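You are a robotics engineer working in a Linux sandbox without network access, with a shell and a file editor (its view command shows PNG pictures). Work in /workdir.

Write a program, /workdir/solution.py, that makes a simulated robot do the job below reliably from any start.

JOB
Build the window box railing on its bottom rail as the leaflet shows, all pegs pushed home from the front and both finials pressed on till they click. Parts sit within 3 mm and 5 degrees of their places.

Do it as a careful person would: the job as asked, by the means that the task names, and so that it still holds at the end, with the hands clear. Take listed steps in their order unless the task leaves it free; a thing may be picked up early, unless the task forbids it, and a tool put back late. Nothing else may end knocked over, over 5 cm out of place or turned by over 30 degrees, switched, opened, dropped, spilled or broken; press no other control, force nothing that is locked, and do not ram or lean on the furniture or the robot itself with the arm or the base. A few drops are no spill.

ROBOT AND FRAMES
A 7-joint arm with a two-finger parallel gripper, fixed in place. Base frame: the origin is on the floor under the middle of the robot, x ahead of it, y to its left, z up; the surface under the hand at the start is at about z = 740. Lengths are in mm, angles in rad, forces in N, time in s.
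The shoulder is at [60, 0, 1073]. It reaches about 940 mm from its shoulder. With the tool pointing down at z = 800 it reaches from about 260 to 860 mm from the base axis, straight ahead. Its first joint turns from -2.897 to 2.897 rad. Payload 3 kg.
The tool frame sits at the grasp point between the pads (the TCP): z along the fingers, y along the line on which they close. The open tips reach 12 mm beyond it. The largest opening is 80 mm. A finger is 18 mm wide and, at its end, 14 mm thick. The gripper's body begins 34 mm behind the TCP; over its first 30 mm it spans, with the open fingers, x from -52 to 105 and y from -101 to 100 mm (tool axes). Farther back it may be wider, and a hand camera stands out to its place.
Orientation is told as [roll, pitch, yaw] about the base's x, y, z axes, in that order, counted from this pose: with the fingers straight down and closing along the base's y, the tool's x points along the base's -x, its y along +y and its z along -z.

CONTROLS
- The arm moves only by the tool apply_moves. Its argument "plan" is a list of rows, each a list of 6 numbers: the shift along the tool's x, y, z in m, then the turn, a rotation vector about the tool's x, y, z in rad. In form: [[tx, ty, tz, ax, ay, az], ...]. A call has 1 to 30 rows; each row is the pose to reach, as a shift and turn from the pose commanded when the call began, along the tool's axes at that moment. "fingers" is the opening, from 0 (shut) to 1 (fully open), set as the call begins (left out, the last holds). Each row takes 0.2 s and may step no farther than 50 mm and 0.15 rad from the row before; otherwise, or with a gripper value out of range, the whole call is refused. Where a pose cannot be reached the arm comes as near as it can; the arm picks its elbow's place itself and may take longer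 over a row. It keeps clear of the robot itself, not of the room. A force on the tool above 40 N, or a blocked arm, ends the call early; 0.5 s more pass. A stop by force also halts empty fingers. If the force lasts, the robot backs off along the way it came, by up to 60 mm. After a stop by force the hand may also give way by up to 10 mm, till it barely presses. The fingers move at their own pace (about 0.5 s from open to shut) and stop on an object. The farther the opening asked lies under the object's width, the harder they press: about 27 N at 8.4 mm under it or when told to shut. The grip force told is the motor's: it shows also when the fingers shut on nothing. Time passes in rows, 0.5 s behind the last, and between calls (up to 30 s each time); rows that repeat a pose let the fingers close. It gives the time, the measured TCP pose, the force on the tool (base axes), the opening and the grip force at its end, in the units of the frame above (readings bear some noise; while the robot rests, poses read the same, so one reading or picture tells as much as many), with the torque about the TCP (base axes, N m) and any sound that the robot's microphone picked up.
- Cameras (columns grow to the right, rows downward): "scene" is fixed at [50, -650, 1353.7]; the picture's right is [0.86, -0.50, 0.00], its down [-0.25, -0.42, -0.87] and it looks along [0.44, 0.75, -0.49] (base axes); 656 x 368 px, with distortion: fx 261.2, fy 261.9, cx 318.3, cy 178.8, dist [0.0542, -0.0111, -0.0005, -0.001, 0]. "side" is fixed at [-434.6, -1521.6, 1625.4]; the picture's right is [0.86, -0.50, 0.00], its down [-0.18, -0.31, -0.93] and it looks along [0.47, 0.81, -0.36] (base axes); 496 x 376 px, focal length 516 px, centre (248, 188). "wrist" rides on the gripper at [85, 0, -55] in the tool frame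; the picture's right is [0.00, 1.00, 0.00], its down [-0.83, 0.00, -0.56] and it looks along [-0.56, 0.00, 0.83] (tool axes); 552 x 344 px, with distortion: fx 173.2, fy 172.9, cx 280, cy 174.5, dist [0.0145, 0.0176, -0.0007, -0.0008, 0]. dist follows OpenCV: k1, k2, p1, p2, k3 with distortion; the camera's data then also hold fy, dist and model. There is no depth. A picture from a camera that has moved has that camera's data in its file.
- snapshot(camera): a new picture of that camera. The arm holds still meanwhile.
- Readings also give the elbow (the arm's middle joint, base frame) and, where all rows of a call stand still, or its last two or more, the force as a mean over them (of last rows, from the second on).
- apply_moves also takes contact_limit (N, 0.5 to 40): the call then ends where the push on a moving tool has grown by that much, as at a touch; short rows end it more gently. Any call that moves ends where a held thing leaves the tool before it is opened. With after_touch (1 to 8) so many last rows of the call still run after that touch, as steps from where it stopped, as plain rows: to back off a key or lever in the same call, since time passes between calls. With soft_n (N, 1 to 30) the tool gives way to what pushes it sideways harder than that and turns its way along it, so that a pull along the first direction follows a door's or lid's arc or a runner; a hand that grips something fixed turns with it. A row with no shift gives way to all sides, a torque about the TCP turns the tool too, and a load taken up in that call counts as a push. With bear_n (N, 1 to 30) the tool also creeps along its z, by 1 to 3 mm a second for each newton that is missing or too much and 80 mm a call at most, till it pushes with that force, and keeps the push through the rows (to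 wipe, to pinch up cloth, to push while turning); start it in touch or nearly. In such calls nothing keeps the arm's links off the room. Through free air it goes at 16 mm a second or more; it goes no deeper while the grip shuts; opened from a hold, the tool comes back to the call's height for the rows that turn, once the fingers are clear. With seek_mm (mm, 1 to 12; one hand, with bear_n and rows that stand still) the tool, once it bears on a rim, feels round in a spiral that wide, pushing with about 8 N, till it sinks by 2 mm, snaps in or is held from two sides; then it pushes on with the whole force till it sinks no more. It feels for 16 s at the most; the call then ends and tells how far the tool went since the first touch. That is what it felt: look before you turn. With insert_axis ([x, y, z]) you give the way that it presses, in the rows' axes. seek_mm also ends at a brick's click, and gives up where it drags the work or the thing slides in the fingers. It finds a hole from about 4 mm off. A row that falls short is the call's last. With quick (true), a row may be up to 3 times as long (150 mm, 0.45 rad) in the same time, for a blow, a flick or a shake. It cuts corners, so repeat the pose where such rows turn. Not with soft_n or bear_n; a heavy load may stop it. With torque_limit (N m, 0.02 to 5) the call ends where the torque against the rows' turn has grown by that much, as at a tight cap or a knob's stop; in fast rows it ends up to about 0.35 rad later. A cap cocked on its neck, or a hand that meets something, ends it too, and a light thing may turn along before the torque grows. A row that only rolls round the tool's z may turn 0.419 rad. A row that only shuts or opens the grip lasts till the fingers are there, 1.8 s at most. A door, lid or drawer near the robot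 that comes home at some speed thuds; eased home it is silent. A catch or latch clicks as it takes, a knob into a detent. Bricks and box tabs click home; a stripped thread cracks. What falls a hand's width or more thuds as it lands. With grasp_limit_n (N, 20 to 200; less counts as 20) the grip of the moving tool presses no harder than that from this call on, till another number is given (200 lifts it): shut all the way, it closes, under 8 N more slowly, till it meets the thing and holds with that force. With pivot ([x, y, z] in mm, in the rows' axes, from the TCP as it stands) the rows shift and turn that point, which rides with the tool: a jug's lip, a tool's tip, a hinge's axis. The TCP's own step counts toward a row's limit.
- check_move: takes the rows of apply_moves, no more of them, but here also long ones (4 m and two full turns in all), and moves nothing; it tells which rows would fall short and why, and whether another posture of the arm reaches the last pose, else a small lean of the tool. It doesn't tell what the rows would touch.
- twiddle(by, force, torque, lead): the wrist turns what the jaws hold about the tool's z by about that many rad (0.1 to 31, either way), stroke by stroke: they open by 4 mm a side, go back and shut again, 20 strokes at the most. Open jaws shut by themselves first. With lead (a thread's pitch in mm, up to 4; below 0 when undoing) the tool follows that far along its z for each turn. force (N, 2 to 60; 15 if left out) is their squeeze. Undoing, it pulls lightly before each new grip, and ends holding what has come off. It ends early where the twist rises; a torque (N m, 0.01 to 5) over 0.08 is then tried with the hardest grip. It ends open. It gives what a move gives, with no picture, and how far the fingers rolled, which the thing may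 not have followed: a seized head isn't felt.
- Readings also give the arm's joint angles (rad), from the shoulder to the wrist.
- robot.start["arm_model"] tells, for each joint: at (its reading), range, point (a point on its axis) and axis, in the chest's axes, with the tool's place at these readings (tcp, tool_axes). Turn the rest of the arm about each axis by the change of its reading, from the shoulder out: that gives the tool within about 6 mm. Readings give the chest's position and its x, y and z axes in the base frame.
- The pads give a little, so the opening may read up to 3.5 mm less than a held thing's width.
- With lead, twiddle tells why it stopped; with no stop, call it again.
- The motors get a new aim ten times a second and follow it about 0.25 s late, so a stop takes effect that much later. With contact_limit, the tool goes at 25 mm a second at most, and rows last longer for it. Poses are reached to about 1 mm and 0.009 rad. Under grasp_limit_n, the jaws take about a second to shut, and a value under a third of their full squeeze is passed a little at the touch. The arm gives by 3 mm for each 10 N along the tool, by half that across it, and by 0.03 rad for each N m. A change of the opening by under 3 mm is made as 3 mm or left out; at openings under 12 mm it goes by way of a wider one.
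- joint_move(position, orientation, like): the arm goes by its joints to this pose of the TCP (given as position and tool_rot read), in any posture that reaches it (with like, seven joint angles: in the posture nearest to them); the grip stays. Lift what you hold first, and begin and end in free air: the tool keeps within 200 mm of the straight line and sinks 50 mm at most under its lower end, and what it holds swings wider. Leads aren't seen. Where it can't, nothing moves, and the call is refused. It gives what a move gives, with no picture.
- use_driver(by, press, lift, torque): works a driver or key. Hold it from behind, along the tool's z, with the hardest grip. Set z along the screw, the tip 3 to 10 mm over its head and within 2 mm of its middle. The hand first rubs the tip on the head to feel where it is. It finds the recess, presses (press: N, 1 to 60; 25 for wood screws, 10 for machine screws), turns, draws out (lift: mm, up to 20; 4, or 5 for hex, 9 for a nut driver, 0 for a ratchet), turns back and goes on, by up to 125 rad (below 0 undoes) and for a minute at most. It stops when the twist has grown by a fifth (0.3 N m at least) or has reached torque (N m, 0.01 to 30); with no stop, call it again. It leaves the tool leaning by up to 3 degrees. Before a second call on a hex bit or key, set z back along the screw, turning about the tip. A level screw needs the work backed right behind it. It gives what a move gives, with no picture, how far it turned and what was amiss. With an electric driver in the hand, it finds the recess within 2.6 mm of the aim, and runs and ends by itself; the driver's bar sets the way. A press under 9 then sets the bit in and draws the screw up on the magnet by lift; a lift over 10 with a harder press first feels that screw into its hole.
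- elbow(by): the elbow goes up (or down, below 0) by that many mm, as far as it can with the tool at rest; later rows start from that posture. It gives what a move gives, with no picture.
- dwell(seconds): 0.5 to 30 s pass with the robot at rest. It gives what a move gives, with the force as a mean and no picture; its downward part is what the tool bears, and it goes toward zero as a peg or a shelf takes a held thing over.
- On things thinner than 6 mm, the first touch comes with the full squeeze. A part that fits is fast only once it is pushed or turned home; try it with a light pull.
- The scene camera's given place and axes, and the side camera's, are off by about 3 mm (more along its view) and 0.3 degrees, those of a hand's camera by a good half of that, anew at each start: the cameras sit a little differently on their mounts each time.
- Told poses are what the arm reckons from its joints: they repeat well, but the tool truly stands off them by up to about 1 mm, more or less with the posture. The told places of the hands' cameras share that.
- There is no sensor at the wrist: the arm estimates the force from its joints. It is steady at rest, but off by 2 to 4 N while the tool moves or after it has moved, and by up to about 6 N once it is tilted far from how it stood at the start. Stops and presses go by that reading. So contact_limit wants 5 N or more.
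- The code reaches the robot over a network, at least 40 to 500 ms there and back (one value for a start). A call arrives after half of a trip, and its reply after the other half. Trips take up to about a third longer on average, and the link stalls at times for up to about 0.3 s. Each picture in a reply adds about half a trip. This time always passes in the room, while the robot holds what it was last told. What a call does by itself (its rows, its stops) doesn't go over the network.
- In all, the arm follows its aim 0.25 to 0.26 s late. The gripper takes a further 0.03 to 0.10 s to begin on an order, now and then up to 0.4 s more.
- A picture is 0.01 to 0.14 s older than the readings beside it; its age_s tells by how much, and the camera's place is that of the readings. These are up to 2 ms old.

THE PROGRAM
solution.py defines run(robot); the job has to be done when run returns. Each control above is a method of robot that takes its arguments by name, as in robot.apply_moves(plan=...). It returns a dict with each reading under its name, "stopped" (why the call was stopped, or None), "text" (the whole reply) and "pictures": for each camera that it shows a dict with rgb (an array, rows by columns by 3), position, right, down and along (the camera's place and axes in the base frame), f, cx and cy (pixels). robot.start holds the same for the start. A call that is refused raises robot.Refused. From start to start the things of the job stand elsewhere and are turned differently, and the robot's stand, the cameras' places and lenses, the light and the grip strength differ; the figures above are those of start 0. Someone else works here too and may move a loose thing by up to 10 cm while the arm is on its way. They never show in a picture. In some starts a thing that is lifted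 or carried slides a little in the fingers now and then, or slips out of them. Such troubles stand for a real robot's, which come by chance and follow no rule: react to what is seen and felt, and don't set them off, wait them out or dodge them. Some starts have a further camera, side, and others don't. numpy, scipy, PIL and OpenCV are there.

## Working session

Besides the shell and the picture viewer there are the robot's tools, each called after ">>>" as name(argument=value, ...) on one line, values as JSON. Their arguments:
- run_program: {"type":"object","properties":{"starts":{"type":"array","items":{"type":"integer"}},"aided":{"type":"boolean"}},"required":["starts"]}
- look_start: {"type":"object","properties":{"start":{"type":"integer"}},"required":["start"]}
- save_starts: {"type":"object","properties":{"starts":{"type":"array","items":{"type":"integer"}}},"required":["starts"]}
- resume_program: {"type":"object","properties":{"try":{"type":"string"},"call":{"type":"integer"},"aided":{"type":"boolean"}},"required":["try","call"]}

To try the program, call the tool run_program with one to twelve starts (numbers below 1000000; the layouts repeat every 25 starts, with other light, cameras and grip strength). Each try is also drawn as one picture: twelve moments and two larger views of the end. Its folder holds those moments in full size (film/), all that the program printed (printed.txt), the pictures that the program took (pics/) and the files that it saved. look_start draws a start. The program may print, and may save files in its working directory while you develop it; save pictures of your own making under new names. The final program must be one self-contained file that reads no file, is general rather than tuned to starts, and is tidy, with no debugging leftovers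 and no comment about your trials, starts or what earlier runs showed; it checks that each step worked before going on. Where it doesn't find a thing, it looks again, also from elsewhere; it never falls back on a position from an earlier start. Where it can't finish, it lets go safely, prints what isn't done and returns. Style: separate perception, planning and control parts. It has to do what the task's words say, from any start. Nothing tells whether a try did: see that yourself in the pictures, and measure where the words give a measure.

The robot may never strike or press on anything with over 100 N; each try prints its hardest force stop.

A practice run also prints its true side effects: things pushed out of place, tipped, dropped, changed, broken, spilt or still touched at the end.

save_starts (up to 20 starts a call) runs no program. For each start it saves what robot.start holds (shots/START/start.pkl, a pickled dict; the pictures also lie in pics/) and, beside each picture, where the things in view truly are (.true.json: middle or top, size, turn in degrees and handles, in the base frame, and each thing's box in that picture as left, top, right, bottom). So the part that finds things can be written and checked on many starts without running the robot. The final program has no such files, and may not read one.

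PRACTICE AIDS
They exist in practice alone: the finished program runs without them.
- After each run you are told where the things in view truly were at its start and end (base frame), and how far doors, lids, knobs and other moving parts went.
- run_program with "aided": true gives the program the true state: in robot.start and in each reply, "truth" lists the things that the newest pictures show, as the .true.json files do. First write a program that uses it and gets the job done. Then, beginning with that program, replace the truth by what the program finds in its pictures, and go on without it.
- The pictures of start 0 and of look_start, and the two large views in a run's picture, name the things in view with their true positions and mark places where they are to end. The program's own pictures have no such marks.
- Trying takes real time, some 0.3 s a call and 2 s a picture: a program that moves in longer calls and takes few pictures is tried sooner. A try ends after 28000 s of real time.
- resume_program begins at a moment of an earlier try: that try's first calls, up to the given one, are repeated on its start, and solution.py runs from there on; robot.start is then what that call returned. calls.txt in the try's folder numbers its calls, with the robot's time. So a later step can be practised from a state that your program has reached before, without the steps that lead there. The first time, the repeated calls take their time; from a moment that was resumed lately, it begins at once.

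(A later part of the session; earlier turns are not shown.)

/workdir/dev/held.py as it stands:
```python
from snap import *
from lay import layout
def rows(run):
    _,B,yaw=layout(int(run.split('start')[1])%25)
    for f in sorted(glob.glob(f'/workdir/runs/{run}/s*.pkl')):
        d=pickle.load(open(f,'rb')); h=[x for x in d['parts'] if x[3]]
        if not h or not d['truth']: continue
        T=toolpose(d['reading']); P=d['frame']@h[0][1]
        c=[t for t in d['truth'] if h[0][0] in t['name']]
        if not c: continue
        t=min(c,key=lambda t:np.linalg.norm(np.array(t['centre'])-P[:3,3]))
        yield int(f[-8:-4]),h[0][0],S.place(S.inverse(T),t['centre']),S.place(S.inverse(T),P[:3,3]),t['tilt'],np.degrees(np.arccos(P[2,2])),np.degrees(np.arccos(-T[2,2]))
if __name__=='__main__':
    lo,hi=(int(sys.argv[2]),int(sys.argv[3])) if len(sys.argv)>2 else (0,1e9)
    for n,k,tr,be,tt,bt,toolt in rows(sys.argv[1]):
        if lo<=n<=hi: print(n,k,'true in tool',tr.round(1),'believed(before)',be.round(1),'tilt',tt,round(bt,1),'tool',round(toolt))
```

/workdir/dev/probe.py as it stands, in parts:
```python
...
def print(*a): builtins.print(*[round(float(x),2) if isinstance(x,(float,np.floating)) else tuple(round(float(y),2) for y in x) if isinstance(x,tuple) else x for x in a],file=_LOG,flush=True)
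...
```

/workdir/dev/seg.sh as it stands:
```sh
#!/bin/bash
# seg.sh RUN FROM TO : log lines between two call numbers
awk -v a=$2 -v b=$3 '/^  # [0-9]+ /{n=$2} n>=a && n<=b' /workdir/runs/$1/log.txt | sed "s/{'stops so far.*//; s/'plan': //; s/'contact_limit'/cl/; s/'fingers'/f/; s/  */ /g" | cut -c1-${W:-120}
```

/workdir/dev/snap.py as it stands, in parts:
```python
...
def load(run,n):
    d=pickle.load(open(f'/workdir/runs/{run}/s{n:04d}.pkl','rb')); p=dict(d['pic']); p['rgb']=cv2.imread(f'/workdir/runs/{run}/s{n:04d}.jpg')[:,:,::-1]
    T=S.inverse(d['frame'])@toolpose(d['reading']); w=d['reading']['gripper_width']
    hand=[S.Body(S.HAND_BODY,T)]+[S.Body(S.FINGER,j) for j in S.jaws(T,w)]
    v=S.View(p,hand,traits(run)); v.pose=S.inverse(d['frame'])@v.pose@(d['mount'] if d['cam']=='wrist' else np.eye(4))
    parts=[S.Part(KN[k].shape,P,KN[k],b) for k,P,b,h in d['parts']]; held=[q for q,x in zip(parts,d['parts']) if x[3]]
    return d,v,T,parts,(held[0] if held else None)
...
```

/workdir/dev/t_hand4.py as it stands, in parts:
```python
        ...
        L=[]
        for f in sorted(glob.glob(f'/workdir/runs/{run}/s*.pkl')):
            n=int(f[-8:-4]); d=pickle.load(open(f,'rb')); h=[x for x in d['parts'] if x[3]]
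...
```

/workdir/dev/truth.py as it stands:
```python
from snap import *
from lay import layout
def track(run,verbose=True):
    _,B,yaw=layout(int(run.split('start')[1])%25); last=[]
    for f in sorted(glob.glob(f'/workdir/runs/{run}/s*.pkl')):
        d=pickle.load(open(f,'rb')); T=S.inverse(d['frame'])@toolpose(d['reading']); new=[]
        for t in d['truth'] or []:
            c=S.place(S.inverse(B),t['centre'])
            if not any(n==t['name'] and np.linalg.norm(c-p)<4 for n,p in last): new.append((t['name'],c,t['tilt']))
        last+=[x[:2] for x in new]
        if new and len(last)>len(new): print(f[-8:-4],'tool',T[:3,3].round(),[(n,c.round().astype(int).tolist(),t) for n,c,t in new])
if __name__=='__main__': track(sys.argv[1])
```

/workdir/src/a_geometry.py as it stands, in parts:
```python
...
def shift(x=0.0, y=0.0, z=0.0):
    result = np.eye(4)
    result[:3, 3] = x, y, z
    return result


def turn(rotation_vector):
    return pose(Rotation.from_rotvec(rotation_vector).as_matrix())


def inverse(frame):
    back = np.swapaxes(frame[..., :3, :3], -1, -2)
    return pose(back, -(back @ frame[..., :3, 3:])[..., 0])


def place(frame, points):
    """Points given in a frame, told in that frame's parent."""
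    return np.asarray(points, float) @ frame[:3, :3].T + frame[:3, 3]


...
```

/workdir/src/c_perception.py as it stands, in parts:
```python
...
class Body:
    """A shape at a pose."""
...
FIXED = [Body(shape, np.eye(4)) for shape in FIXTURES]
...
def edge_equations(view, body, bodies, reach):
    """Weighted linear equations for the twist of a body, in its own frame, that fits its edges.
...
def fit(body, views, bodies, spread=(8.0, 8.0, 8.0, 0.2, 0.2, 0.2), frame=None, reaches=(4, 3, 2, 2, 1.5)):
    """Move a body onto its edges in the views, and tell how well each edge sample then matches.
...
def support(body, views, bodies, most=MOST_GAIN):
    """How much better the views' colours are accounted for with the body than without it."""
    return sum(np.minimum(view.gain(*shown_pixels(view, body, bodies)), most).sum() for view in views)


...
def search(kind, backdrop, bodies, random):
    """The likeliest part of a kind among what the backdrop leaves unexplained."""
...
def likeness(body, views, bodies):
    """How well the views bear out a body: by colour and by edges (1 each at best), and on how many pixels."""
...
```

View /workdir/v/a.png

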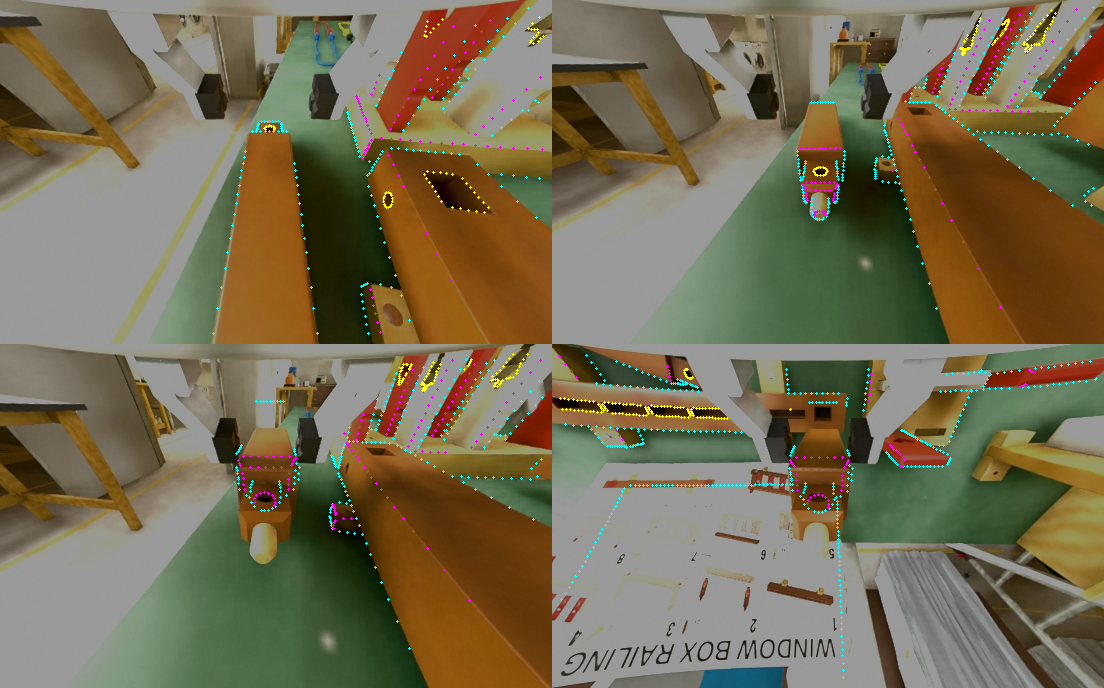

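```bash
cd /workdir; dev/seg.sh 017_start7 38 62 ; cd dev; python held.py 017_start7 0 110; python truth.py 017_start7 | head -6; cd ..; grep -n -B12 -A22 'GRIP SHIFT' runs/017_start44/log.txt | sed "s/{'stops so far.*//; s/'plan': //; s/'contact_limit'/cl/; s/'fingers'/f/; s/  */ /g" | cut -c1-120; cd dev; python held.py 017_start44 200 320
```

```text
 # 38 apply 87.4 {2} [ -85.1 -242.9 52.7] F [-0. 0. 1.] w 20.8 
 # 39 apply 90.0 {9, cl: 8.0} [ -81.6 -245. 27.8] F [1. 1. 1.] w 20.8 
 # 40 apply 91.2 {1, f: 0.0} [ -81.8 -244.9 27.8] F [1. 1. 1.] w 16.0 
 # 41 apply 93.3 {6} [ -81.3 -245.1 68.2] F [1. 0. 1.] w 16.0 
 # 42 snap
GRIP SHIFT [ 0. -0.5 4.4 -0. 10.1 0. ] 0.81 0.67 2090
 # 43 apply 98.5 {3} [ -89.2 -240.6 139.2] F [ 1. -1. 0.] w 16.0 
 # 44 joint 100.7 {} [-84.3 -47.5 252.7] F [1. 1. 3.] w 16.0 0.12 
 # 45 joint 102.7 {} [ 0.6 170.8 275.5] F [3. 2. 3.] w 16.0 0.03 
 # 46 apply 104.5 {5, cl: 12.0} [ 0.5 190.8 261.5] F [3. 3. 3.] w 16.0 
 # 47 snap
 grip [ 0. 0. 0. 0. -0. -0.] 0.77 0.54 2179
 # 48 apply 108.1 {1} [ 0.5 190.6 261.6] F [3. 4. 3.] w 16.0 
 # 49 apply 111.0 {20, cl: 8.0} [ 0.7 190.8 238.8] F [3. 2. 5.] w 16.0 stopped in row 11: 
 # 50 apply 112.5 {12, cl: 8.0} [ 0.5 190.8 238.8] F [3. 3. 5.] w 16.0 stopped in row 3: 
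 # 51 apply 113.5 {1} [ 0.7 190.7 245.3] F [3. 2. 3.] w 16.0 
 # 52 apply 114.5 {1} [ 0.3 193.8 246.1] F [3. 2. 3.] w 16.0 
 # 53 apply 116.4 {15, cl: 8.0} [ 0.7 194.4 238.7] F [3. 3. 5.] w 16.0 stopped in row 5: 
 # 54 apply 117.8 {12, cl: 8.0} [ 0.8 194.6 238.7] F [3. 3. 5.] w 16.0 stopped in row 3: 
 # 55 apply 118.8 {1} [ 0.1 193.4 245.8] F [3. 2. 3.] w 16.0 
 # 56 apply 120.0 {1} [ 0.8 187.6 245.9] F [4. 3. 3.] w 16.0 
 # 57 apply 121.9 {15, cl: 8.0} [ 0.5 187.6 238.6] F [4. 3. 4.] w 16.0 stopped in row 5: 
 # 58 apply 123.3 {12, cl: 8.0} [ 0.7 187.7 238.6] F [3. 2. 4.] w 16.0 stopped in row 3: 
 # 59 apply 124.3 {1} [ 0.2 187.2 245.1] F [3. 3. 1.] w 16.0 
 # 60 apply 125.4 {1} [ 3.3 190.5 245.4] F [3. 2. 2.] w 16.0 
 # 61 apply 127.3 {14, cl: 8.0} [ 3.7 190.4 238.8] F [3. 2. 4.] w 16.0 stopped in row 5: 
 # 62 apply 128.9 {12, cl: 8.0} [ 4.1 190.4 238.8] F [3. 2. 4.] w 16.0 stopped in row 3: 
42 post true in tool [-74.4   0.1  18.9] believed(before) [-73.6  -0.   18.3] tilt 88 88.3 tool 9
47 post true in tool [-75.    0.2  17.9] believed(before) [-69.2  -0.5  35.4] tilt 10 0.4 tool 70
0042 tool [ -81. -245.   68.] [('railing post', [-5, -250, 60], 88)]
0047 tool [  1. 191. 261.] [('railing post', [0, 182, 185], 10)]
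0111 tool [-229.  -78.   65.] [('railing post', [-234, 15, 17], 90)]
0121 tool [-235.   30.   65.] [('railing post', [-235, 15, 57], 90)]
0128 tool [  0. 193. 170.] [('railing post', [0, 199, 185], 0)]
0133 tool [  0. 143. 124.] [('railing post', [0, 200, 129], 0)]
268- # 221 apply 397.3 {2} [-89.7 369.3 167.4] F [ 3. -2. 1.] w 25.1 
269- # 222 apply 398.1 {1} [-88.5 369.6 165.6] F [ 3. -0. 1.] w 25.1 
270- # 223 apply 400.5 {9, cl: 8.0} [-88.6 370.2 140. ] F [ 1. -1. 0.] w 25.1 
271- # 224 apply 401.5 {1, f: 0.0} [-88.6 370.2 140. ] F [ 1. -1. 0.] w 9.9 
272- # 225 apply 403.2 {6} [-88.6 369.7 181.7] F [ 2. -0. -1.] w 9.2 
273- # 226 snap
274- grip [ 0. 0. 0. 0. 0. -0.] -0.05 0.46 2706
275- # 227 apply 405.6 {1} [-70.9 369.4 199. ] F [ 1. -0. 1.] w 9.2 
276- # 228 joint 407.2 {} [-60.4 163.8 250.5] F [ 3. -1. 0.] w 9.2 0.02 
277- # 229 joint 408.4 {} [ 0.4 -51.1 219.3] F [2. 1. 2.] w 9.2 0.08 
278- # 230 apply 409.2 {1, cl: 12.0} [ 0.2 -51. 219.3] F [ 3. -0. 3.] w 9.2 
279- # 231 snap
280:GRIP SHIFT [ 0.3 -0.4 22.3 -0.1 0.6 0.1] 1.00 0.83 2145
281- # 232 apply 410.8 {1} [ -0.1 -50.2 242.5] F [ 1. 1. -1.] w 9.2 
282- # 233 joint 411.6 {} [ -0.3 -51.1 240.4] F [ 2. -0. 1.] w 9.2 0.07 
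283- # 234 apply 412.4 {1, cl: 12.0} [ -0.3 -51. 240.5] F [ 2. -0. 1.] w 9.2 
284- # 235 snap
285- grip [-0. -0. 0. 0. -0. 0.] 1.00 0.71 2130
286- # 236 apply 413.4 {1} [ -0.3 -51. 240.5] F [ 2. -0. 1.] w 9.2 
287- # 237 apply 416.1 {16, cl: 8.0} [ -0.1 -50.3 218.9] F [ 2. -2. 2.] w 9.2 stopped in row 11: 
288- # 238 apply 417.3 {9, cl: 8.0} [ 0.4 -50.5 218.8] F [ 2. -2. 1.] w 9.2 stopped in row 3: 
289- # 239 apply 418.1 {1} [ -0.6 -50.9 224.1] F [ 1. -0. 1.] w 9.2 
290- # 240 apply 418.8 {1} [ -0.1 -52.1 224.7] F [ 2. -0. 1.] w 9.2 
291- # 241 apply 420.4 {11, cl: 8.0} [ 0.1 -52.5 218.6] F [ 1. -1. 2.] w 9.2 stopped in row 5: 
292- # 242 apply 421.6 {9, cl: 8.0} [ -0.3 -52. 218.5] F [ 2. -1. 0.] w 9.2 stopped in row 3: 
293- # 243 apply 422.4 {1} [ -0.5 -52.2 224.6] F [ 1. -2. 0.] w 9.2 
294- # 244 apply 423.2 {1} [ -0.4 -48.9 224.5] F [ 2. -2. 1.] w 9.2 
295- # 245 apply 424.9 {11, cl: 8.0} [ 0.1 -49.2 218.5] F [ 1. -1. 1.] w 9.2 stopped in row 6: 
296- # 246 apply 426.1 {9, cl: 8.0} [ 0.1 -48.7 218.5] F [ 2. -1. 1.] w 9.2 stopped in row 3: 
297- # 247 apply 426.9 {1} [ 0. -48.7 224.6] F [ 0. -1. 1.] w 9.2 
298- # 248 apply 427.6 {1} [ -2.4 -50.7 223.9] F [ 2. -1. 1.] w 9.2 
299- # 249 apply 429.2 {11, cl: 8.0} [ -2. -50.6 219.1] F [2. 0. 1.] w 9.2 stopped in row 5: 
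300- # 250 apply 430.4 {9, cl: 8.0} [ -1.8 -50.3 218.9] F [ 1. 0. -0.] w 9.2 stopped in row 3: 
301- # 251 apply 431.2 {1} [ -2.2 -50.1 225.1] F [ 1. -0. 0.] w 9.2 
302- # 252 apply 432.0 {1} [ 1.1 -50.2 225.2] F [ 2. -1. 0.] w 9.2 
204 heart board true in tool [-0.6 -0.1 55.1] believed(before) [ 0.3  0.  56.3] tilt 0 0.5 tool 0
209 heart board true in tool [-0.1 -0.3 55.1] believed(before) [ 0.3  0.  56.3] tilt 0 0.1 tool 0
226 heart board true in tool [-0.5  0.  77.8] believed(before) [ 0.4  0.  55.8] tilt 1 0.7 tool 1
231 heart board true in tool [-3.2 -0.5 78.2] believed(before) [ 0.4  0.  55.8] tilt 1 0.3 tool 0
235 heart board true in tool [-2.5 -0.6 78.4] believed(before) [ 1.3 -0.3 78.1] tilt 1 0.1 tool 1
```

```bash
cd /workdir/dev; cat > slides2.py <<'EOF'
from held import *
import re
for run in sorted(os.listdir('/workdir/runs')):
    if run<'007' or run.startswith('011') or not os.path.exists(f'/workdir/runs/{run}/log.txt'): continue
    L={int(m.group(1)):l for l in open(f'/workdir/runs/{run}/log.txt') if (m:=re.match(r'  # (\d+)',l))}
    prev=None
    for r in rows(run):
        n,k,tr,be,tt,bt,toolt=r
        fresh=not prev or any('fingers' in L.get(j,'') for j in range(prev[0],n))
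        if k in('peg','finial'): 
            bad=np.linalg.norm(tr-be)>4
        else: bad=np.linalg.norm(tr-be)>4 or abs(min(tt,180-tt)-min(bt,180-bt))>3.5
        if bad: print(run,n,'first' if fresh else 'later',k,'true',tr.round(),'bel',be.round(),'tilt',tt,round(bt),'tool',round(toolt),re.search(r' w ([\d.]+)',L[n-1]).group(1))
        prev=r
EOF
python slides2.py 2>&1 | cut -c1-150
```

```text
009_start1 212 later peg true [-23.   0.  16.] bel [-29.  -0.  20.] tilt 9 10 tool 19 14.8
009_start1 322 later heart board true [-8. -1. 52.] bel [-30.  -0.  73.] tilt 26 0 tool 34 10.0
009_start1 328 later heart board true [-9. -1. 51.] bel [-31.  -0.  73.] tilt 25 1 tool 33 10.0
009_start1 332 later heart board true [-12.  -1.  50.] bel [-37.  -0.  69.] tilt 16 1 tool 27 10.0
009_start1 334 later heart board true [-12.  -0.  50.] bel [-29.  -0.  64.] tilt 12 0 tool 24 10.0
009_start1 336 later heart board true [-13.  -1.  51.] bel [-25.  -0.  58.] tilt 11 0 tool 22 10.0
Traceback (most recent call last):
  File "/workdir/dev/slides2.py", line 13, in <module>
    if bad: print(run,n,'first' if fresh else 'later',k,'true',tr.round(),'bel',be.round(),'tilt',tt,round(bt),'tool',round(toolt),re.search(r' w ([\d
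                                                                                                                                   ^^^^^^^^^^^^^^^^^^^
AttributeError: 'NoneType' object has no attribute 'group'
```

```bash
cd /workdir/dev; sed -i "s/re.search(r' w (\[\\\\d.\]+)',L\[n-1\]).group(1)/re.findall(r' w ([\\\\d.]+)',L[n-1])/" slides2.py; python slides2.py 2>&1 | grep -v '009_start1 3' | cut -c1-150
```

```text
009_start1 212 later peg true [-23.   0.  16.] bel [-29.  -0.  20.] tilt 9 10 tool 19 ['14.8']
009_start1 401 later heart board true [-13.  -1.  49.] bel [-16.  -1.  43.] tilt 6 0 tool 19 ['10.0']
009_start1 406 later heart board true [-13.  -1.  48.] bel [-16.  -0.  43.] tilt 6 0 tool 18 ['10.0']
009_start1 412 later heart board true [-13.  -0.  49.] bel [-16.  -1.  43.] tilt 6 0 tool 18 ['10.0']
009_start1 417 later heart board true [-13.  -1.  48.] bel [-16.  -1.  43.] tilt 5 0 tool 18 ['10.0']
009_start1 423 later heart board true [-14.  -2.  48.] bel [-16.  -0.  44.] tilt 5 0 tool 18 ['10.0']
009_start1 428 later heart board true [-13.  -1.  48.] bel [-16.  -1.  44.] tilt 5 0 tool 17 ['10.0']
009_start1 434 later heart board true [-14.  -1.  47.] bel [-16.  -1.  44.] tilt 4 0 tool 17 ['10.0']
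009_start10 244 later heart board true [-23.   1.  61.] bel [-24.  -0.  64.] tilt 3 0 tool 16 ['10.1']
009_start10 249 later heart board true [-4. -0. 45.] bel [-46.  -0.  71.] tilt 34 1 tool 40 ['10.1']
009_start10 253 later heart board true [ 1. -0. 44.] bel [-41.  -0.  77.] tilt 43 1 tool 43 ['10.1']
009_start10 257 later heart board true [-8. -0. 45.] bel [-36.  -0.  69.] tilt 22 2 tool 29 ['10.1']
009_start10 264 later heart board true [-8.  0. 45.] bel [-15.   1.  70.] tilt 4 0 tool 12 ['10.1']
009_start10 266 later heart board true [-8. -0. 45.] bel [-17.  -0.  72.] tilt 0 0 tool 8 ['10.1']
009_start10 317 first heart board true [-5. -1. 54.] bel [11. -0. 65.] tilt 17 1 tool 9 ['9.5']
009_start10 321 later heart board true [-6. -1. 54.] bel [-21.  -0.  58.] tilt 23 0 tool 3 ['9.5']
009_start10 322 later heart board true [-6. -1. 54.] bel [-7. -1. 55.] tilt 23 18 tool 3 []
009_start10 328 later heart board true [-5. -1. 53.] bel [-7. -1. 55.] tilt 5 0 tool 21 ['9.5']
009_start10 333 later heart board true [-5. -1. 54.] bel [-6. -1. 55.] tilt 5 0 tool 21 ['9.5']
009_start10 339 later heart board true [-4. -1. 54.] bel [-6. -1. 55.] tilt 5 0 tool 21 ['9.5']
009_start10 344 later heart board true [-4. -0. 54.] bel [-6. -1. 55.] tilt 5 0 tool 22 ['9.5']
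009_start10 349 later heart board true [-4. -0. 53.] bel [-6. -1. 55.] tilt 6 0 tool 22 ['9.5']
009_start10 354 later heart board true [-4. -1. 53.] bel [-6. -1. 55.] tilt 6 0 tool 22 ['9.5']
009_start10 359 later heart board true [-3. -0. 53.] bel [-6. -1. 55.] tilt 6 0 tool 22 ['9.5']
009_start10 365 later heart board true [-3. -1. 53.] bel [-6. -1. 55.] tilt 6 0 tool 22 ['9.2']
009_start10 370 later heart board true [-3. -0. 53.] bel [-6. -1. 55.] tilt 6 0 tool 23 ['9.5']
009_start10 375 later heart board true [-3. -0. 52.] bel [-5. -1. 55.] tilt 6 0 tool 23 ['9.5']
009_start10 380 later heart board true [-3. -1. 53.] bel [-5. -1. 55.] tilt 6 0 tool 23 ['9.5']
009_start10 386 later heart board true [-2. -1. 53.] bel [-4. -1. 55.] tilt 6 0 tool 23 ['9.5']
009_start10 394 later heart board true [-2. -0. 53.] bel [-4. -1. 55.] tilt 6 0 tool 24 ['9.2']
009_start10 399 later heart board true [-1. -1. 52.] bel [-4. -1. 54.] tilt 6 0 tool 24 ['9.2']
009_start10 407 later heart board true [-0.  0. 52.] bel [-4. -2. 55.] tilt 7 0 tool 25 ['9.2']
009_start10 412 later heart board true [ 0.  1. 52.] bel [-3. -1. 55.] tilt 7 0 tool 25 ['9.2']
009_start10 419 later heart board true [ 1. -1. 52.] bel [-3. -0. 54.] tilt 8 0 tool 25 ['9.2']
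009_start10 424 later heart board true [ 1. -1. 51.] bel [-3. -1. 54.] tilt 8 0 tool 25 ['9.2']
009_start10 429 later heart board true [ 1. -0. 52.] bel [-2. -1. 54.] tilt 8 0 tool 26 ['9.2']
009_start10 434 later heart board true [ 1. -0. 51.] bel [-1. -1. 54.] tilt 7 0 tool 27 ['9.2']
009_start10 442 later heart board true [ 2.  0. 52.] bel [-1. -1. 54.] tilt 8 0 tool 27 ['9.2']
009_start10 443 later heart board true [ 2.  0. 52.] bel [ 0. -1. 54.] tilt 8 1 tool 27 []
009_start10 445 later heart board true [ 2. -0. 50.] bel [ 1. -1. 54.] tilt 7 0 tool 28 ['9.2']
009_start10 453 later heart board true [ 3.  0. 50.] bel [ 1. -0. 54.] tilt 8 0 tool 28 ['9.2']
009_start10 461 later heart board true [ 4. -0. 49.] bel [ 1. -0. 53.] tilt 9 0 tool 29 ['9.2']
009_start10 469 later heart board true [ 4. -1. 50.] bel [ 2. -0. 53.] tilt 9 0 tool 30 ['9.2']
009_start10 477 later heart board true [ 5. -0. 49.] bel [ 2. -1. 53.] tilt 10 0 tool 30 ['9.2']
009_start10 485 later heart board true [ 6. -1. 48.] bel [ 3. -0. 53.] tilt 10 0 tool 31 ['9.2']
009_start10 493 later heart board true [ 6. -0. 48.] bel [ 5. -1. 54.] tilt 6 0 tool 36 ['9.2']
009_start10 499 later heart board true [ 6. -0. 48.] bel [ 5. -1. 53.] tilt 5 0 tool 36 ['9.2']
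009_start10 507 later heart board true [ 7.  1. 48.] bel [ 6. -1. 53.] tilt 6 0 tool 37 ['9.2']
009_start10 515 later heart board true [ 7.  1. 48.] bel [ 6. -0. 53.] tilt 6 0 tool 37 ['9.2']
009_start10 521 later heart board true [ 7. -0. 48.] bel [ 7. -0. 52.] tilt 6 0 tool 37 ['9.2']
009_start10 529 later heart board true [ 7.  0. 47.] bel [ 7. -1. 52.] tilt 6 0 tool 38 ['9.2']
009_start10 537 later heart board true [ 7. -0. 47.] bel [ 8. -1. 52.] tilt 6 0 tool 39 ['9.2']
009_start10 543 later heart board true [ 7.  0. 47.] bel [ 8. -1. 51.] tilt 6 0 tool 39 ['9.2']
009_start10 551 later heart board true [ 8. -0. 47.] bel [ 9. -1. 51.] tilt 6 0 tool 39 ['9.2']
009_start10 559 later heart board true [ 9.  0. 46.] bel [ 9. -1. 51.] tilt 7 0 tool 39 ['9.2']
009_start10 567 later heart board true [10. -1. 46.] bel [10. -0. 51.] tilt 8 0 tool 40 ['9.2']
009_start10 573 later heart board true [ 9. -0. 45.] bel [10. -1. 51.] tilt 7 0 tool 41 ['9.2']
009_start10 579 later heart board true [ 9. -0. 45.] bel [11. -1. 50.] tilt 7 0 tool 41 ['9.2']
009_start10 587 later heart board true [10. -0. 45.] bel [12. -1. 50.] tilt 6 0 tool 42 ['9.2']
009_start10 675 later fir board true [-11.  -0.  64.] bel [-13.  -0.  68.] tilt 4 0 tool 5 ['10.1']
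009_start10 679 later fir board true [ 1. -0. 43.] bel [-19.  -1.  64.] tilt 20 1 tool 19 ['10.1']
009_start10 683 later fir board true [ 1.  0. 44.] bel [-11.  -1.  63.] tilt 14 0 tool 14 ['10.1']
009_start10 735 first fir board true [-16.   0.  51.] bel [-12.  -0.  65.] tilt 24 1 tool 11 ['9.8']
009_start10 742 later fir board true [-14.  -0.  36.] bel [-11.  -0.  65.] tilt 33 1 tool 10 ['9.5']
009_start10 749 later fir board true [-13.   0.  35.] bel [-1. -0. 62.] tilt 27 0 tool 3 ['9.5']
009_start10 751 later fir board true [-13.  -1.  35.] bel [ 1. -0. 60.] tilt 23 0 tool 1 ['9.5']
009_start10 755 later fir board true [-13.  -1.  35.] bel [-5. -1. 46.] tilt 14 0 tool 10 ['9.5']
009_start10 820 later fir board true [-33.  -0.  60.] bel [-36.  -0.  64.] tilt 2 0 tool 28 ['10.1']
009_start10 835 first fir board true [-3. -0. 57.] bel [-0.  0. 66.] tilt 14 6 tool 6 ['10.1']
009_start10 839 later fir board true [-2. -1. 57.] bel [ 2. -0. 66.] tilt 8 0 tool 1 ['10.1']
009_start10 843 later fir board true [-0. -0. 47.] bel [-11.  -0.  60.] tilt 19 1 tool 7 ['10.1']
009_start10 849 later fir board true [ 0.  0. 46.] bel [-5. -1. 51.] tilt 21 0 tool 9 ['10.1']
009_start10 856 later fir board true [-0. -0. 47.] bel [-5. -1. 50.] tilt 22 0 tool 9 ['10.1']
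009_start10 863 later fir board true [ 0. -0. 47.] bel [-5. -1. 50.] tilt 22 0 tool 9 ['10.1']
009_start10 870 later fir board true [-0. -1. 46.] bel [-5. -1. 50.] tilt 21 0 tool 9 ['10.1']
009_start10 877 later fir board true [ 0. -0. 46.] bel [-5. -1. 49.] tilt 21 0 tool 9 ['10.1']
009_start10 882 later fir board true [ 0.  0. 47.] bel [-5. -1. 49.] tilt 21 0 tool 8 ['10.1']
009_start10 887 later fir board true [ 0.  0. 47.] bel [-5. -1. 49.] tilt 21 0 tool 9 ['10.1']
009_start10 892 later fir board true [ 0. -0. 47.] bel [-5. -1. 49.] tilt 21 0 tool 9 ['10.1']
009_start10 900 later fir board true [ 1.  0. 47.] bel [-5. -0. 49.] tilt 21 0 tool 9 ['10.1']
009_start10 905 later fir board true [ 1. -0. 47.] bel [-5. -0. 49.] tilt 21 0 tool 8 ['10.1']
009_start10 915 later fir board true [ 1. -0. 46.] bel [-5. -0. 49.] tilt 22 0 tool 8 ['10.1']
009_start10 923 later fir board true [ 0. -0. 47.] bel [-4. -0. 49.] tilt 21 0 tool 8 ['10.1']
009_start10 931 later fir board true [ 1. -0. 46.] bel [-4. -0. 49.] tilt 21 0 tool 8 ['10.1']
009_start10 937 later fir board true [ 2. -1. 46.] bel [-4. -0. 49.] tilt 21 0 tool 8 ['10.1']
009_start10 943 later fir board true [ 1. -0. 47.] bel [-4. -0. 49.] tilt 21 0 tool 8 ['10.1']
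009_start10 949 later fir board true [ 1.  0. 46.] bel [-4. -0. 49.] tilt 21 0 tool 7 ['10.1']
009_start10 957 later fir board true [ 1. -1. 46.] bel [-4. -0. 48.] tilt 21 0 tool 8 ['10.1']
009_start10 963 later fir board true [ 1.  0. 46.] bel [-4. -1. 49.] tilt 22 0 tool 8 ['10.1']
009_start10 969 later fir board true [ 2. -0. 46.] bel [-4. -0. 49.] tilt 22 0 tool 8 ['10.1']
009_start10 975 later fir board true [ 2. -0. 46.] bel [-4. -0. 49.] tilt 21 0 tool 8 ['10.1']
009_start10 983 later fir board true [ 2. -0. 46.] bel [-3. -0. 49.] tilt 22 0 tool 8 ['10.1']
009_start10 984 later fir board true [ 2. -0. 46.] bel [-3. -0. 49.] tilt 22 0 tool 8 []
009_start10 986 later fir board true [ 2.  0. 46.] bel [-3. -0. 49.] tilt 22 0 tool 8 ['10.1']
009_start10 994 later fir board true [ 2. -1. 46.] bel [-3. -0. 49.] tilt 22 0 tool 8 ['10.1']
009_start10 1003 later fir board true [ 2. -1. 47.] bel [-3. -0. 49.] tilt 22 0 tool 8 ['10.1']
009_start10 1011 later fir board true [ 2. -0. 46.] bel [-3. -0. 49.] tilt 22 0 tool 8 ['10.1']
009_start10 1019 later fir board true [ 3. -0. 46.] bel [-3. -0. 48.] tilt 22 0 tool 7 ['10.1']
009_start10 1027 later fir board true [ 2. -1. 46.] bel [-3. -0. 48.] tilt 22 0 tool 7 ['10.1']
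009_start10 1033 later fir board true [ 2. -0. 47.] bel [-3. -0. 48.] tilt 22 0 tool 7 ['10.1']
009_start10 1039 later fir board true [ 2. -0. 46.] bel [-3. -0. 48.] tilt 22 0 tool 7 ['10.1']
009_start10 1045 later fir board true [ 3. -1. 47.] bel [-2. -0. 48.] tilt 22 0 tool 7 ['10.1']
009_start10 1051 later fir board true [ 2. -0. 46.] bel [-2. -0. 48.] tilt 22 0 tool 7 ['10.1']
009_start10 1059 later fir board true [ 3. -0. 47.] bel [-2. -0. 48.] tilt 22 0 tool 7 ['10.1']
009_start10 1065 later fir board true [ 3.  0. 46.] bel [-2. -0. 48.] tilt 22 0 tool 6 ['10.1']
009_start10 1074 later fir board true [ 3. -0. 47.] bel [-2. -0. 48.] tilt 22 0 tool 6 ['10.1']
009_start10 1080 later fir board true [ 3. -0. 46.] bel [-2. -0. 48.] tilt 22 0 tool 6 ['10.1']
009_start10 1133 first fir board true [-28.  -0.  53.] bel [-23.   0.  62.] tilt 9 2 tool 22 ['10.1']
009_start10 1137 later fir board true [-28.   0.  53.] bel [-22.  -0.  62.] tilt 6 0 tool 19 ['10.1']
009_start10 1139 later fir board true [-29.  -1.  54.] bel [-31.  -0.  55.] tilt 6 1 tool 20 ['10.1']
009_start10 1147 later fir board true [-30.  -0.  52.] bel [-43.  -1.  36.] tilt 2 26 tool 17 []
009_start10 1151 later fir board true [-21.   0.  46.] bel [-43.  -1.  36.] tilt 36 1 tool 44 ['10.1']
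009_start10 1155 later fir board true [-20.   1.  46.] bel [-33.  -0.  62.] tilt 18 0 tool 26 ['10.1']
009_start6 339 later heart board true [-23.  -0.  61.] bel [-19.  -1.  63.] tilt 4 0 tool 16 ['10.1']
009_start6 345 later heart board true [-23.  -0.  61.] bel [-18.  -1.  63.] tilt 5 0 tool 15 ['10.1']
009_start6 351 later heart board true [-22.   0.  61.] bel [-18.  -1.  63.] tilt 4 0 tool 15 ['10.1']
009_start6 356 later heart board true [-23.   0.  61.] bel [-17.  -1.  63.] tilt 6 0 tool 14 ['10.1']
009_start6 362 later heart board true [-23.   0.  61.] bel [-17.  -1.  63.] tilt 5 0 tool 14 ['10.1']
009_start6 367 later heart board true [-22.  -0.  60.] bel [-17.  -1.  63.] tilt 6 0 tool 14 ['10.1']
009_start6 372 later heart board true [-22.   0.  61.] bel [-17.  -1.  63.] tilt 6 0 tool 14 ['10.1']
009_start6 378 later heart board true [-22.   0.  60.] bel [-16.  -1.  63.] tilt 6 0 tool 13 ['10.1']
009_start6 383 later heart board true [-22.  -1.  60.] bel [-16.  -1.  63.] tilt 6 0 tool 13 ['10.1']
009_start6 389 later heart board true [-22.  -0.  60.] bel [-16.  -1.  63.] tilt 7 0 tool 13 ['10.1']
009_start6 394 later heart board true [-22.  -0.  60.] bel [-17.  -1.  63.] tilt 6 0 tool 13 ['10.1']
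009_start6 399 later heart board true [-22.   0.  60.] bel [-16.  -1.  63.] tilt 7 0 tool 13 ['10.1']
009_start6 405 later heart board true [-22.   1.  60.] bel [-17.  -1.  62.] tilt 6 0 tool 14 ['10.1']
009_start6 411 later heart board true [-22.   1.  59.] bel [-16.  -1.  63.] tilt 6 0 tool 13 ['10.1']
009_start6 417 later heart board true [-22.   0.  59.] bel [-17.  -1.  62.] tilt 6 0 tool 13 ['10.1']
009_start6 423 later heart board true [-22.   1.  60.] bel [-17.  -1.  62.] tilt 6 0 tool 14 ['10.1']
009_start6 429 later heart board true [-21.  -0.  60.] bel [-17.  -1.  62.] tilt 6 0 tool 13 ['10.1']
009_start6 435 later heart board true [-21.  -0.  60.] bel [-17.  -1.  62.] tilt 6 0 tool 14 ['10.1']
009_start6 436 later heart board true [-21.  -0.  60.] bel [-18.  -1.  62.] tilt 6 0 tool 14 []
009_start6 442 later heart board true [-21.   0.  60.] bel [-18.  -1.  62.] tilt 5 0 tool 14 ['10.1']
009_start6 447 later heart board true [-22.   1.  58.] bel [-18.  -1.  62.] tilt 5 0 tool 15 ['10.1']
009_start6 452 later heart board true [-21.   0.  60.] bel [-19.  -1.  62.] tilt 4 0 tool 15 ['10.1']
009_start6 457 later heart board true [-21.  -0.  59.] bel [-19.  -1.  62.] tilt 4 0 tool 15 ['10.1']
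009_start6 462 later heart board true [-21.   0.  59.] bel [-18.  -1.  62.] tilt 5 0 tool 15 ['10.1']
009_start6 467 later heart board true [-21.  -1.  59.] bel [-18.  -1.  62.] tilt 5 0 tool 15 ['10.1']
009_start6 472 later heart board true [-21.   0.  59.] bel [-18.  -1.  62.] tilt 5 0 tool 15 ['10.1']
009_start6 477 later heart board true [-22.  -0.  59.] bel [-18.  -1.  61.] tilt 5 0 tool 15 ['10.1']
009_start6 483 later heart board true [-21.   1.  58.] bel [-17.  -1.  61.] tilt 5 0 tool 14 ['10.1']
009_start6 488 later heart board true [-21.   0.  59.] bel [-18.  -1.  61.] tilt 4 0 tool 15 ['10.1']
009_start6 493 later heart board true [-21.  -0.  58.] bel [-17.  -0.  61.] tilt 5 0 tool 14 ['10.1']
009_start6 498 later heart board true [-20.   0.  59.] bel [-17.  -1.  61.] tilt 5 0 tool 14 ['10.1']
009_start6 503 later heart board true [-20.  -0.  59.] bel [-17.  -1.  61.] tilt 5 0 tool 14 ['10.1']
009_start6 508 later heart board true [-21.  -0.  58.] bel [-18.  -1.  61.] tilt 4 0 tool 15 ['10.1']
009_start6 514 later heart board true [-20.   0.  58.] bel [-18.  -1.  61.] tilt 4 0 tool 15 ['10.1']
009_start6 691 later fir board true [-22.  -0.  62.] bel [-26.  -0.  67.] tilt 4 0 tool 17 ['10.1']
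009_start6 698 later fir board true [-22.  -0.  61.] bel [-26.  -0.  67.] tilt 4 0 tool 17 ['10.1']
009_start6 705 later fir board true [-22.  -1.  61.] bel [-26.  -0.  66.] tilt 5 0 tool 17 ['10.1']
009_start6 712 later fir board true [-22.  -1.  60.] bel [-25.  -0.  67.] tilt 5 0 tool 17 ['10.1']
009_start6 720 later fir board true [-21.   0.  61.] bel [-26.  -0.  66.] tilt 4 0 tool 17 ['10.1']
009_start6 733 later fir board true [-38.  -0.  52.] bel [-47.  -0.  57.] tilt 2 0 tool 40 ['10.1']
009_start6 740 later fir board true [-40.  -0.  51.] bel [-47.  -0.  57.] tilt 1 0 tool 40 ['10.1']
009_start6 747 later fir board true [-42.  -0.  50.] bel [-50.  -0.  51.] tilt 2 0 tool 43 ['10.1']
009_start6 754 later fir board true [-43.   0.  49.] bel [-50.  -0.  52.] tilt 1 0 tool 43 ['10.1']
009_start6 761 later fir board true [-43.  -0.  48.] bel [-50.  -0.  51.] tilt 1 0 tool 43 ['10.1']
009_start6 768 later fir board true [-43.   0.  48.] bel [-50.  -0.  51.] tilt 0 0 tool 43 ['10.1']
010_start14 480 later peg true [118.  -1. 133.] bel [20.  0.  2.] tilt 15 50 tool 20 ['14.8']
010_start19 168 later post true [-47.   0.  59.] bel [-44.   0.  63.] tilt 3 0 tool 37 ['22.1']
010_start19 300 later peg true [-24.  -0.  13.] bel [-24.   0.  17.] tilt 10 0 tool 28 ['14.9']
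010_start19 414 later peg true [-24.  -0.  12.] bel [-24.   0.  17.] tilt 26 30 tool 28 ['14.6']
010_start19 421 later peg true [-24.  -0.   7.] bel [-26.  -0.  11.] tilt 44 50 tool 40 ['14.6']
010_start19 882 later peg true [-23.   0.  10.] bel [-25.   0.  13.] tilt 89 20 tool 32 ['14.9']
012_start19 291 first fir board true [ 1.  1. 84.] bel [ 0. -0. 67.] tilt 0 1 tool 1 ['8.9']
012_start19 297 later fir board true [ 1.  2. 85.] bel [ 0.  0. 67.] tilt 1 0 tool 0 ['8.9']
012_start5 211 later heart board true [ 1. -1. 69.] bel [ 0. -0. 66.] tilt 4 0 tool 0 ['9.9']
017_start1 161 first heart board true [-1.  0. 79.] bel [-1. -0. 57.] tilt 0 0 tool 0 ['9.0']
017_start22 63 first post true [-33.  -0.  43.] bel [-41.   0.  22.] tilt 90 90 tool 20 ['33.0']
017_start22 68 later post true [-31.  -0.  43.] bel [-41.   0.  22.] tilt 1 0 tool 70 ['33.0']
017_start22 598 later finial true [-0.  0.  5.] bel [-2. -1. 11.] tilt 2 0 tool 5 ['31.4']
017_start39 444 later peg true [119.   1. 132.] bel [19. -0.  1.] tilt 15 10 tool 20 ['14.8']
017_start44 226 first heart board true [-0.  0. 78.] bel [ 0.  0. 56.] tilt 1 1 tool 1 ['9.2']
017_start44 231 later heart board true [-3. -1. 78.] bel [ 0.  0. 56.] tilt 1 0 tool 0 ['9.2']
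017_start7 47 later post true [-75.   0.  18.] bel [-69.  -0.  35.] tilt 10 0 tool 70 ['16.0']
```

```bash
cd /workdir/dev; cat > t_width.py <<'EOF'
import re,os,collections,numpy as np
D=collections.defaultdict(list)
for run in sorted(os.listdir('/workdir/runs')):
    if run<'010' or run.startswith('011') or not os.path.exists(f'/workdir/runs/{run}/log.txt'): continue
    w0=None
    for l in open(f'/workdir/runs/{run}/log.txt'):
        if l.startswith('move') and len(l.split())>2: kind=l.split()[2]
        m=re.match(r'  # (\d+) (\w+).* w ([\d.]+)',l)
        if m:
            w=float(m.group(3)); n=m.group(1)
            if "'fingers': 0.0}" in l: w0=w
        if l.strip().lower().startswith('grip') and w0:
            D[kind].append(round(w-w0,1))
            if abs(w-w0)>0.45 and kind!='finial': print(run,n,kind,w0,w)
for k,v in D.items(): print(k,sorted(collections.Counter(v).items()))
EOF
python t_width.py | cut -c1-250
```

```text
010_start19 837 peg 14.9 15.6
012_start0 365 peg 14.8 15.8
012_start0 369 peg 14.8 15.8
012_start19 290 fir 10.1 8.9
012_start19 296 fir 10.1 8.9
012_start5 205 heart 11.2 9.9
012_start5 210 heart 11.2 9.9
017_start1 160 heart 10.0 9.0
017_start1 166 heart 10.0 9.0
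017_start22 62 post 33.9 33.0
017_start22 67 post 33.9 33.0
017_start44 225 heart 9.9 9.2
017_start44 230 heart 9.9 9.2
017_start44 234 heart 9.9 9.2
post [(-0.9, 2), (-0.2, 2), (-0.1, 2), (0.0, 135), (0.2, 2)]
peg [(-0.3, 9), (-0.2, 1), (-0.1, 3), (0.0, 245), (0.2, 1), (0.3, 2), (0.4, 1), (0.7, 1), (1.0, 2)]
finial [(-0.4, 1), (-0.3, 5), (-0.2, 7), (-0.1, 1), (0.0, 115)]
heart [(-1.3, 2), (-1.0, 2), (-0.7, 3), (0.0, 234)]
fir [(-1.2, 2), (-0.2, 2), (0.0, 175)]
top [(0.0, 62)]
```

```bash
cd /workdir/dev; cat > t_slide.py <<'EOF'
from snap import *
from S import *
import time
out=[]
for run in sys.argv[2:]:
    for f in sorted(glob.glob(f'/workdir/runs/{run}/s*.pkl')):
        n=int(f[-8:-4]); d=pickle.load(open(f,'rb')); h=[x for x in d['parts'] if x[3]]
        if not h or not d['truth']: continue
        if 'board' in h[0][0] and n%3 and d['reading']['gripper_width']>9.6: continue
        d,v,T,parts,held=load(run,n)
        c=[t for t in d['truth'] if h[0][0] in t['name']]
        if not c: continue
        P=d['frame']@held.pose; Tb=d['frame']@T
        t=min(c,key=lambda t:np.linalg.norm(np.array(t['centre'])-P[:3,3]))
        err=place(inverse(Tb),t['centre'])-place(inverse(Tb),P[:3,3])
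        if np.linalg.norm(err)>40: continue
        down=-T[2,:3]
        if np.linalg.norm(err)>10: down=err
        pads=T@shift(z=4)@turn(np.arctan2(down[0],down[2])*Y)
        others=FIXED+[p for p in parts if p is not held]; rows=[]
        for s in range(-24,31,3):
            trial=Body(held.shape,pads@shift(z=s)@inverse(pads)@held.pose)
            fit(trial,[v],others,(0.5,0.6,1.0,0.005,0.008,0.005),pads,(3,2,1.5))
            col,ed,area=likeness(trial,[v],others)
            m=edge_equations(v,trial,others,2.0)[2]
            rows.append((s,(trial.pose-held.pose)[:3,3]@pads[:3,2],col,ed,area,support(trial,[v],others,1.0),m.sum(),len(m)))
        out.append((run,n,h[0][0],err,np.array(rows)))
    pickle.dump(out,open(sys.argv[1],'wb'))
EOF
(OMP_NUM_THREADS=1 python t_slide.py /tmp/sl1.pkl 017_start{22,7,44,1,9,11,3,6,10,39} > /tmp/o1 2>&1 &) ; time OMP_NUM_THREADS=1 timeout 570 python t_slide.py /tmp/sl2.pkl 012_start{19,0,2,4,5,8,17,20} 017_start{42,27}; cat /tmp/o1
```

```text
real	3m54.404s
user	3m50.528s
sys	0m0.545s
```

```bash
cd /workdir/dev; sleep 45; cat > t_slide2.py <<'EOF'
import pickle,numpy as np,collections
np.set_printoptions(precision=2,suppress=True,linewidth=200)
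D=pickle.load(open('/tmp/sl1.pkl','rb'))+pickle.load(open('/tmp/sl2.pkl','rb'))
real=[x for x in D if np.linalg.norm(x[3])>10]; D=[x for x in D if np.linalg.norm(x[3])<4]
print(len(D),len(real))
SC={'e+c.6':lambda r:r[:,3]+np.minimum(r[:,2],.6),'e+c':lambda r:r[:,3]+r[:,2],'e':lambda r:r[:,3],'e+c/2':lambda r:r[:,3]+r[:,2]/2,
    'merit':lambda r:(r[:,5]+20*(r[:,6]-.35*r[:,7]))/(r[:,4].mean()*.5+20*.3*r[:,7].mean()),
    'merit2':lambda r:r[:,5]/r[:,4].mean()*.6+(r[:,6]-.3*r[:,7])/r[:,7].mean()}
for name,f in SC.items():
    print('==',name)
    for kind in ('post','board','peg','finial','top'):
        G=[];M=[];E=[]
        for run,n,k,err,r in D:
            if kind not in k: continue
            s=f(r); i0=8
            far=(r[:,1]>3.5)&(r[:,0]>0)
            G.append(s[far].max()-s[i0] if far.any() else -1)
            for d in ((3,5,7) if kind not in('peg','finial') else (2,3)):
                j=i0-d; b=j+s[j:j+11].argmax(); M.append(s[b]-s[j]); E.append(abs(r[b,1]-r[i0,1]))
        G,M,E=map(np.array,(G,M,E))
        print(' ',kind,len(G),'false gain top',np.sort(G)[::-1][:3],'true gain pct 1,5,20',np.percentile(M,[1,5,20]),'err>2.5',(E>2.5).mean().round(3))
    print('  real',[(round(float(r[8+f(r)[8:].argmax(),1]-np.linalg.norm(err)),1),round(float(f(r)[8:].max()-f(r)[8]),2)) for run,n,k,err,r in real])
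EOF
python t_slide2.py
```

```text
457 8
== e+c.6
  post 91 false gain top [0.15 0.08 0.05] true gain pct 1,5,20 [0.15 0.22 0.5 ] err>2.5 0.125
  board 79 false gain top [ 0.07  0.02 -0.02] true gain pct 1,5,20 [0.   0.06 0.23] err>2.5 0.063
  peg 160 false gain top [ 0.04  0.02 -0.03] true gain pct 1,5,20 [0.11 0.25 0.36] err>2.5 0.012
  finial 86 false gain top [0.19 0.18 0.14] true gain pct 1,5,20 [0.18 0.3  0.44] err>2.5 0.047
  top 41 false gain top [0.45 0.3  0.08] true gain pct 1,5,20 [0.57 0.84 1.05] err>2.5 0.073
  real [(0.9, 1.03), (-0.6, 0.37), (-18.1, 0.0), (0.6, 0.87), (2.0, 1.13), (0.8, 0.85), (0.1, 0.65), (-0.3, 0.7)]
== e+c
  post 91 false gain top [0.17 0.15 0.09] true gain pct 1,5,20 [0.17 0.26 0.66] err>2.5 0.132
  board 79 false gain top [0.42 0.36 0.35] true gain pct 1,5,20 [0.12 0.28 0.46] err>2.5 0.245
  peg 160 false gain top [0.26 0.19 0.15] true gain pct 1,5,20 [0.26 0.33 0.46] err>2.5 0.05
  finial 86 false gain top [0.22 0.2  0.19] true gain pct 1,5,20 [0.43 0.6  0.79] err>2.5 0.105
  top 41 false gain top [0.48 0.4  0.21] true gain pct 1,5,20 [0.76 1.   1.29] err>2.5 0.098
  real [(0.9, 1.4), (-0.6, 0.66), (-16.7, 0.11), (0.6, 1.26), (2.0, 1.53), (0.8, 1.25), (0.1, 0.9), (-0.3, 0.7)]
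== e
  post 91 false gain top [0.08 0.03 0.02] true gain pct 1,5,20 [0.   0.09 0.24] err>2.5 0.143
  board 79 false gain top [ 0.02 -0.06 -0.07] true gain pct 1,5,20 [0.   0.   0.05] err>2.5 0.16
  peg 160 false gain top [ 0.02 -0.05 -0.06] true gain pct 1,5,20 [0.1  0.21 0.32] err>2.5 0.006
  finial 86 false gain top [0.19 0.18 0.14] true gain pct 1,5,20 [0.13 0.21 0.35] err>2.5 0.047
  top 41 false gain top [0.4  0.3  0.08] true gain pct 1,5,20 [0.04 0.26 0.47] err>2.5 0.106
  real [(0.9, 0.32), (-0.6, 0.35), (-18.1, 0.0), (0.6, 0.21), (2.0, 0.26), (0.8, 0.28), (0.1, 0.31), (-0.3, 0.32)]
== e+c/2
  post 91 false gain top [0.09 0.09 0.08] true gain pct 1,5,20 [0.09 0.22 0.47] err>2.5 0.132
  board 79 false gain top [0.13 0.12 0.1 ] true gain pct 1,5,20 [0.   0.14 0.25] err>2.5 0.093
  peg 160 false gain top [0.08 0.03 0.01] true gain pct 1,5,20 [0.21 0.27 0.4 ] err>2.5 0.012
  finial 86 false gain top [0.19 0.19 0.15] true gain pct 1,5,20 [0.29 0.42 0.57] err>2.5 0.058
  top 41 false gain top [0.44 0.35 0.14] true gain pct 1,5,20 [0.48 0.63 0.94] err>2.5 0.073
  real [(0.9, 0.86), (-0.6, 0.51), (-16.7, 0.03), (0.6, 0.73), (2.0, 0.9), (0.8, 0.77), (0.1, 0.61), (-0.3, 0.51)]
== merit
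  post 91 false gain top [0.18 0.17 0.14] true gain pct 1,5,20 [0.06 0.14 0.62] err>2.5 0.245
  board 79 false gain top [0.3  0.18 0.13] true gain pct 1,5,20 [0.25 0.46 0.64] err>2.5 0.089
  peg 160 false gain top [0.13 0.1  0.02] true gain pct 1,5,20 [0.29 0.41 0.62] err>2.5 0.025
  finial 86 false gain top [0.18 0.03 0.  ] true gain pct 1,5,20 [0.47 0.67 0.86] err>2.5 0.116
  top 41 false gain top [0.15 0.09 0.04] true gain pct 1,5,20 [0.71 0.9  1.37] err>2.5 0.122
  real [(0.9, 1.92), (-0.6, 1.2), (-16.7, 0.15), (0.6, 1.48), (2.0, 1.62), (0.8, 1.37), (0.1, 0.94), (-0.3, 1.35)]
== merit2
  post 91 false gain top [0.09 0.06 0.06] true gain pct 1,5,20 [0.13 0.2  0.5 ] err>2.5 0.11
  board 79 false gain top [ 0.01 -0.01 -0.02] true gain pct 1,5,20 [0.13 0.32 0.44] err>2.5 0.013
  peg 160 false gain top [ 0.01 -0.01 -0.05] true gain pct 1,5,20 [0.22 0.31 0.47] err>2.5 0.012
  finial 86 false gain top [0.2  0.16 0.1 ] true gain pct 1,5,20 [0.28 0.45 0.59] err>2.5 0.047
  top 41 false gain top [0.45 0.36 0.12] true gain pct 1,5,20 [0.51 0.73 0.99] err>2.5 0.073
  real [(0.9, 0.99), (-0.6, 0.77), (-16.7, 0.03), (0.6, 0.66), (2.0, 0.8), (0.8, 0.72), (0.1, 0.58), (-0.3, 0.73)]
```

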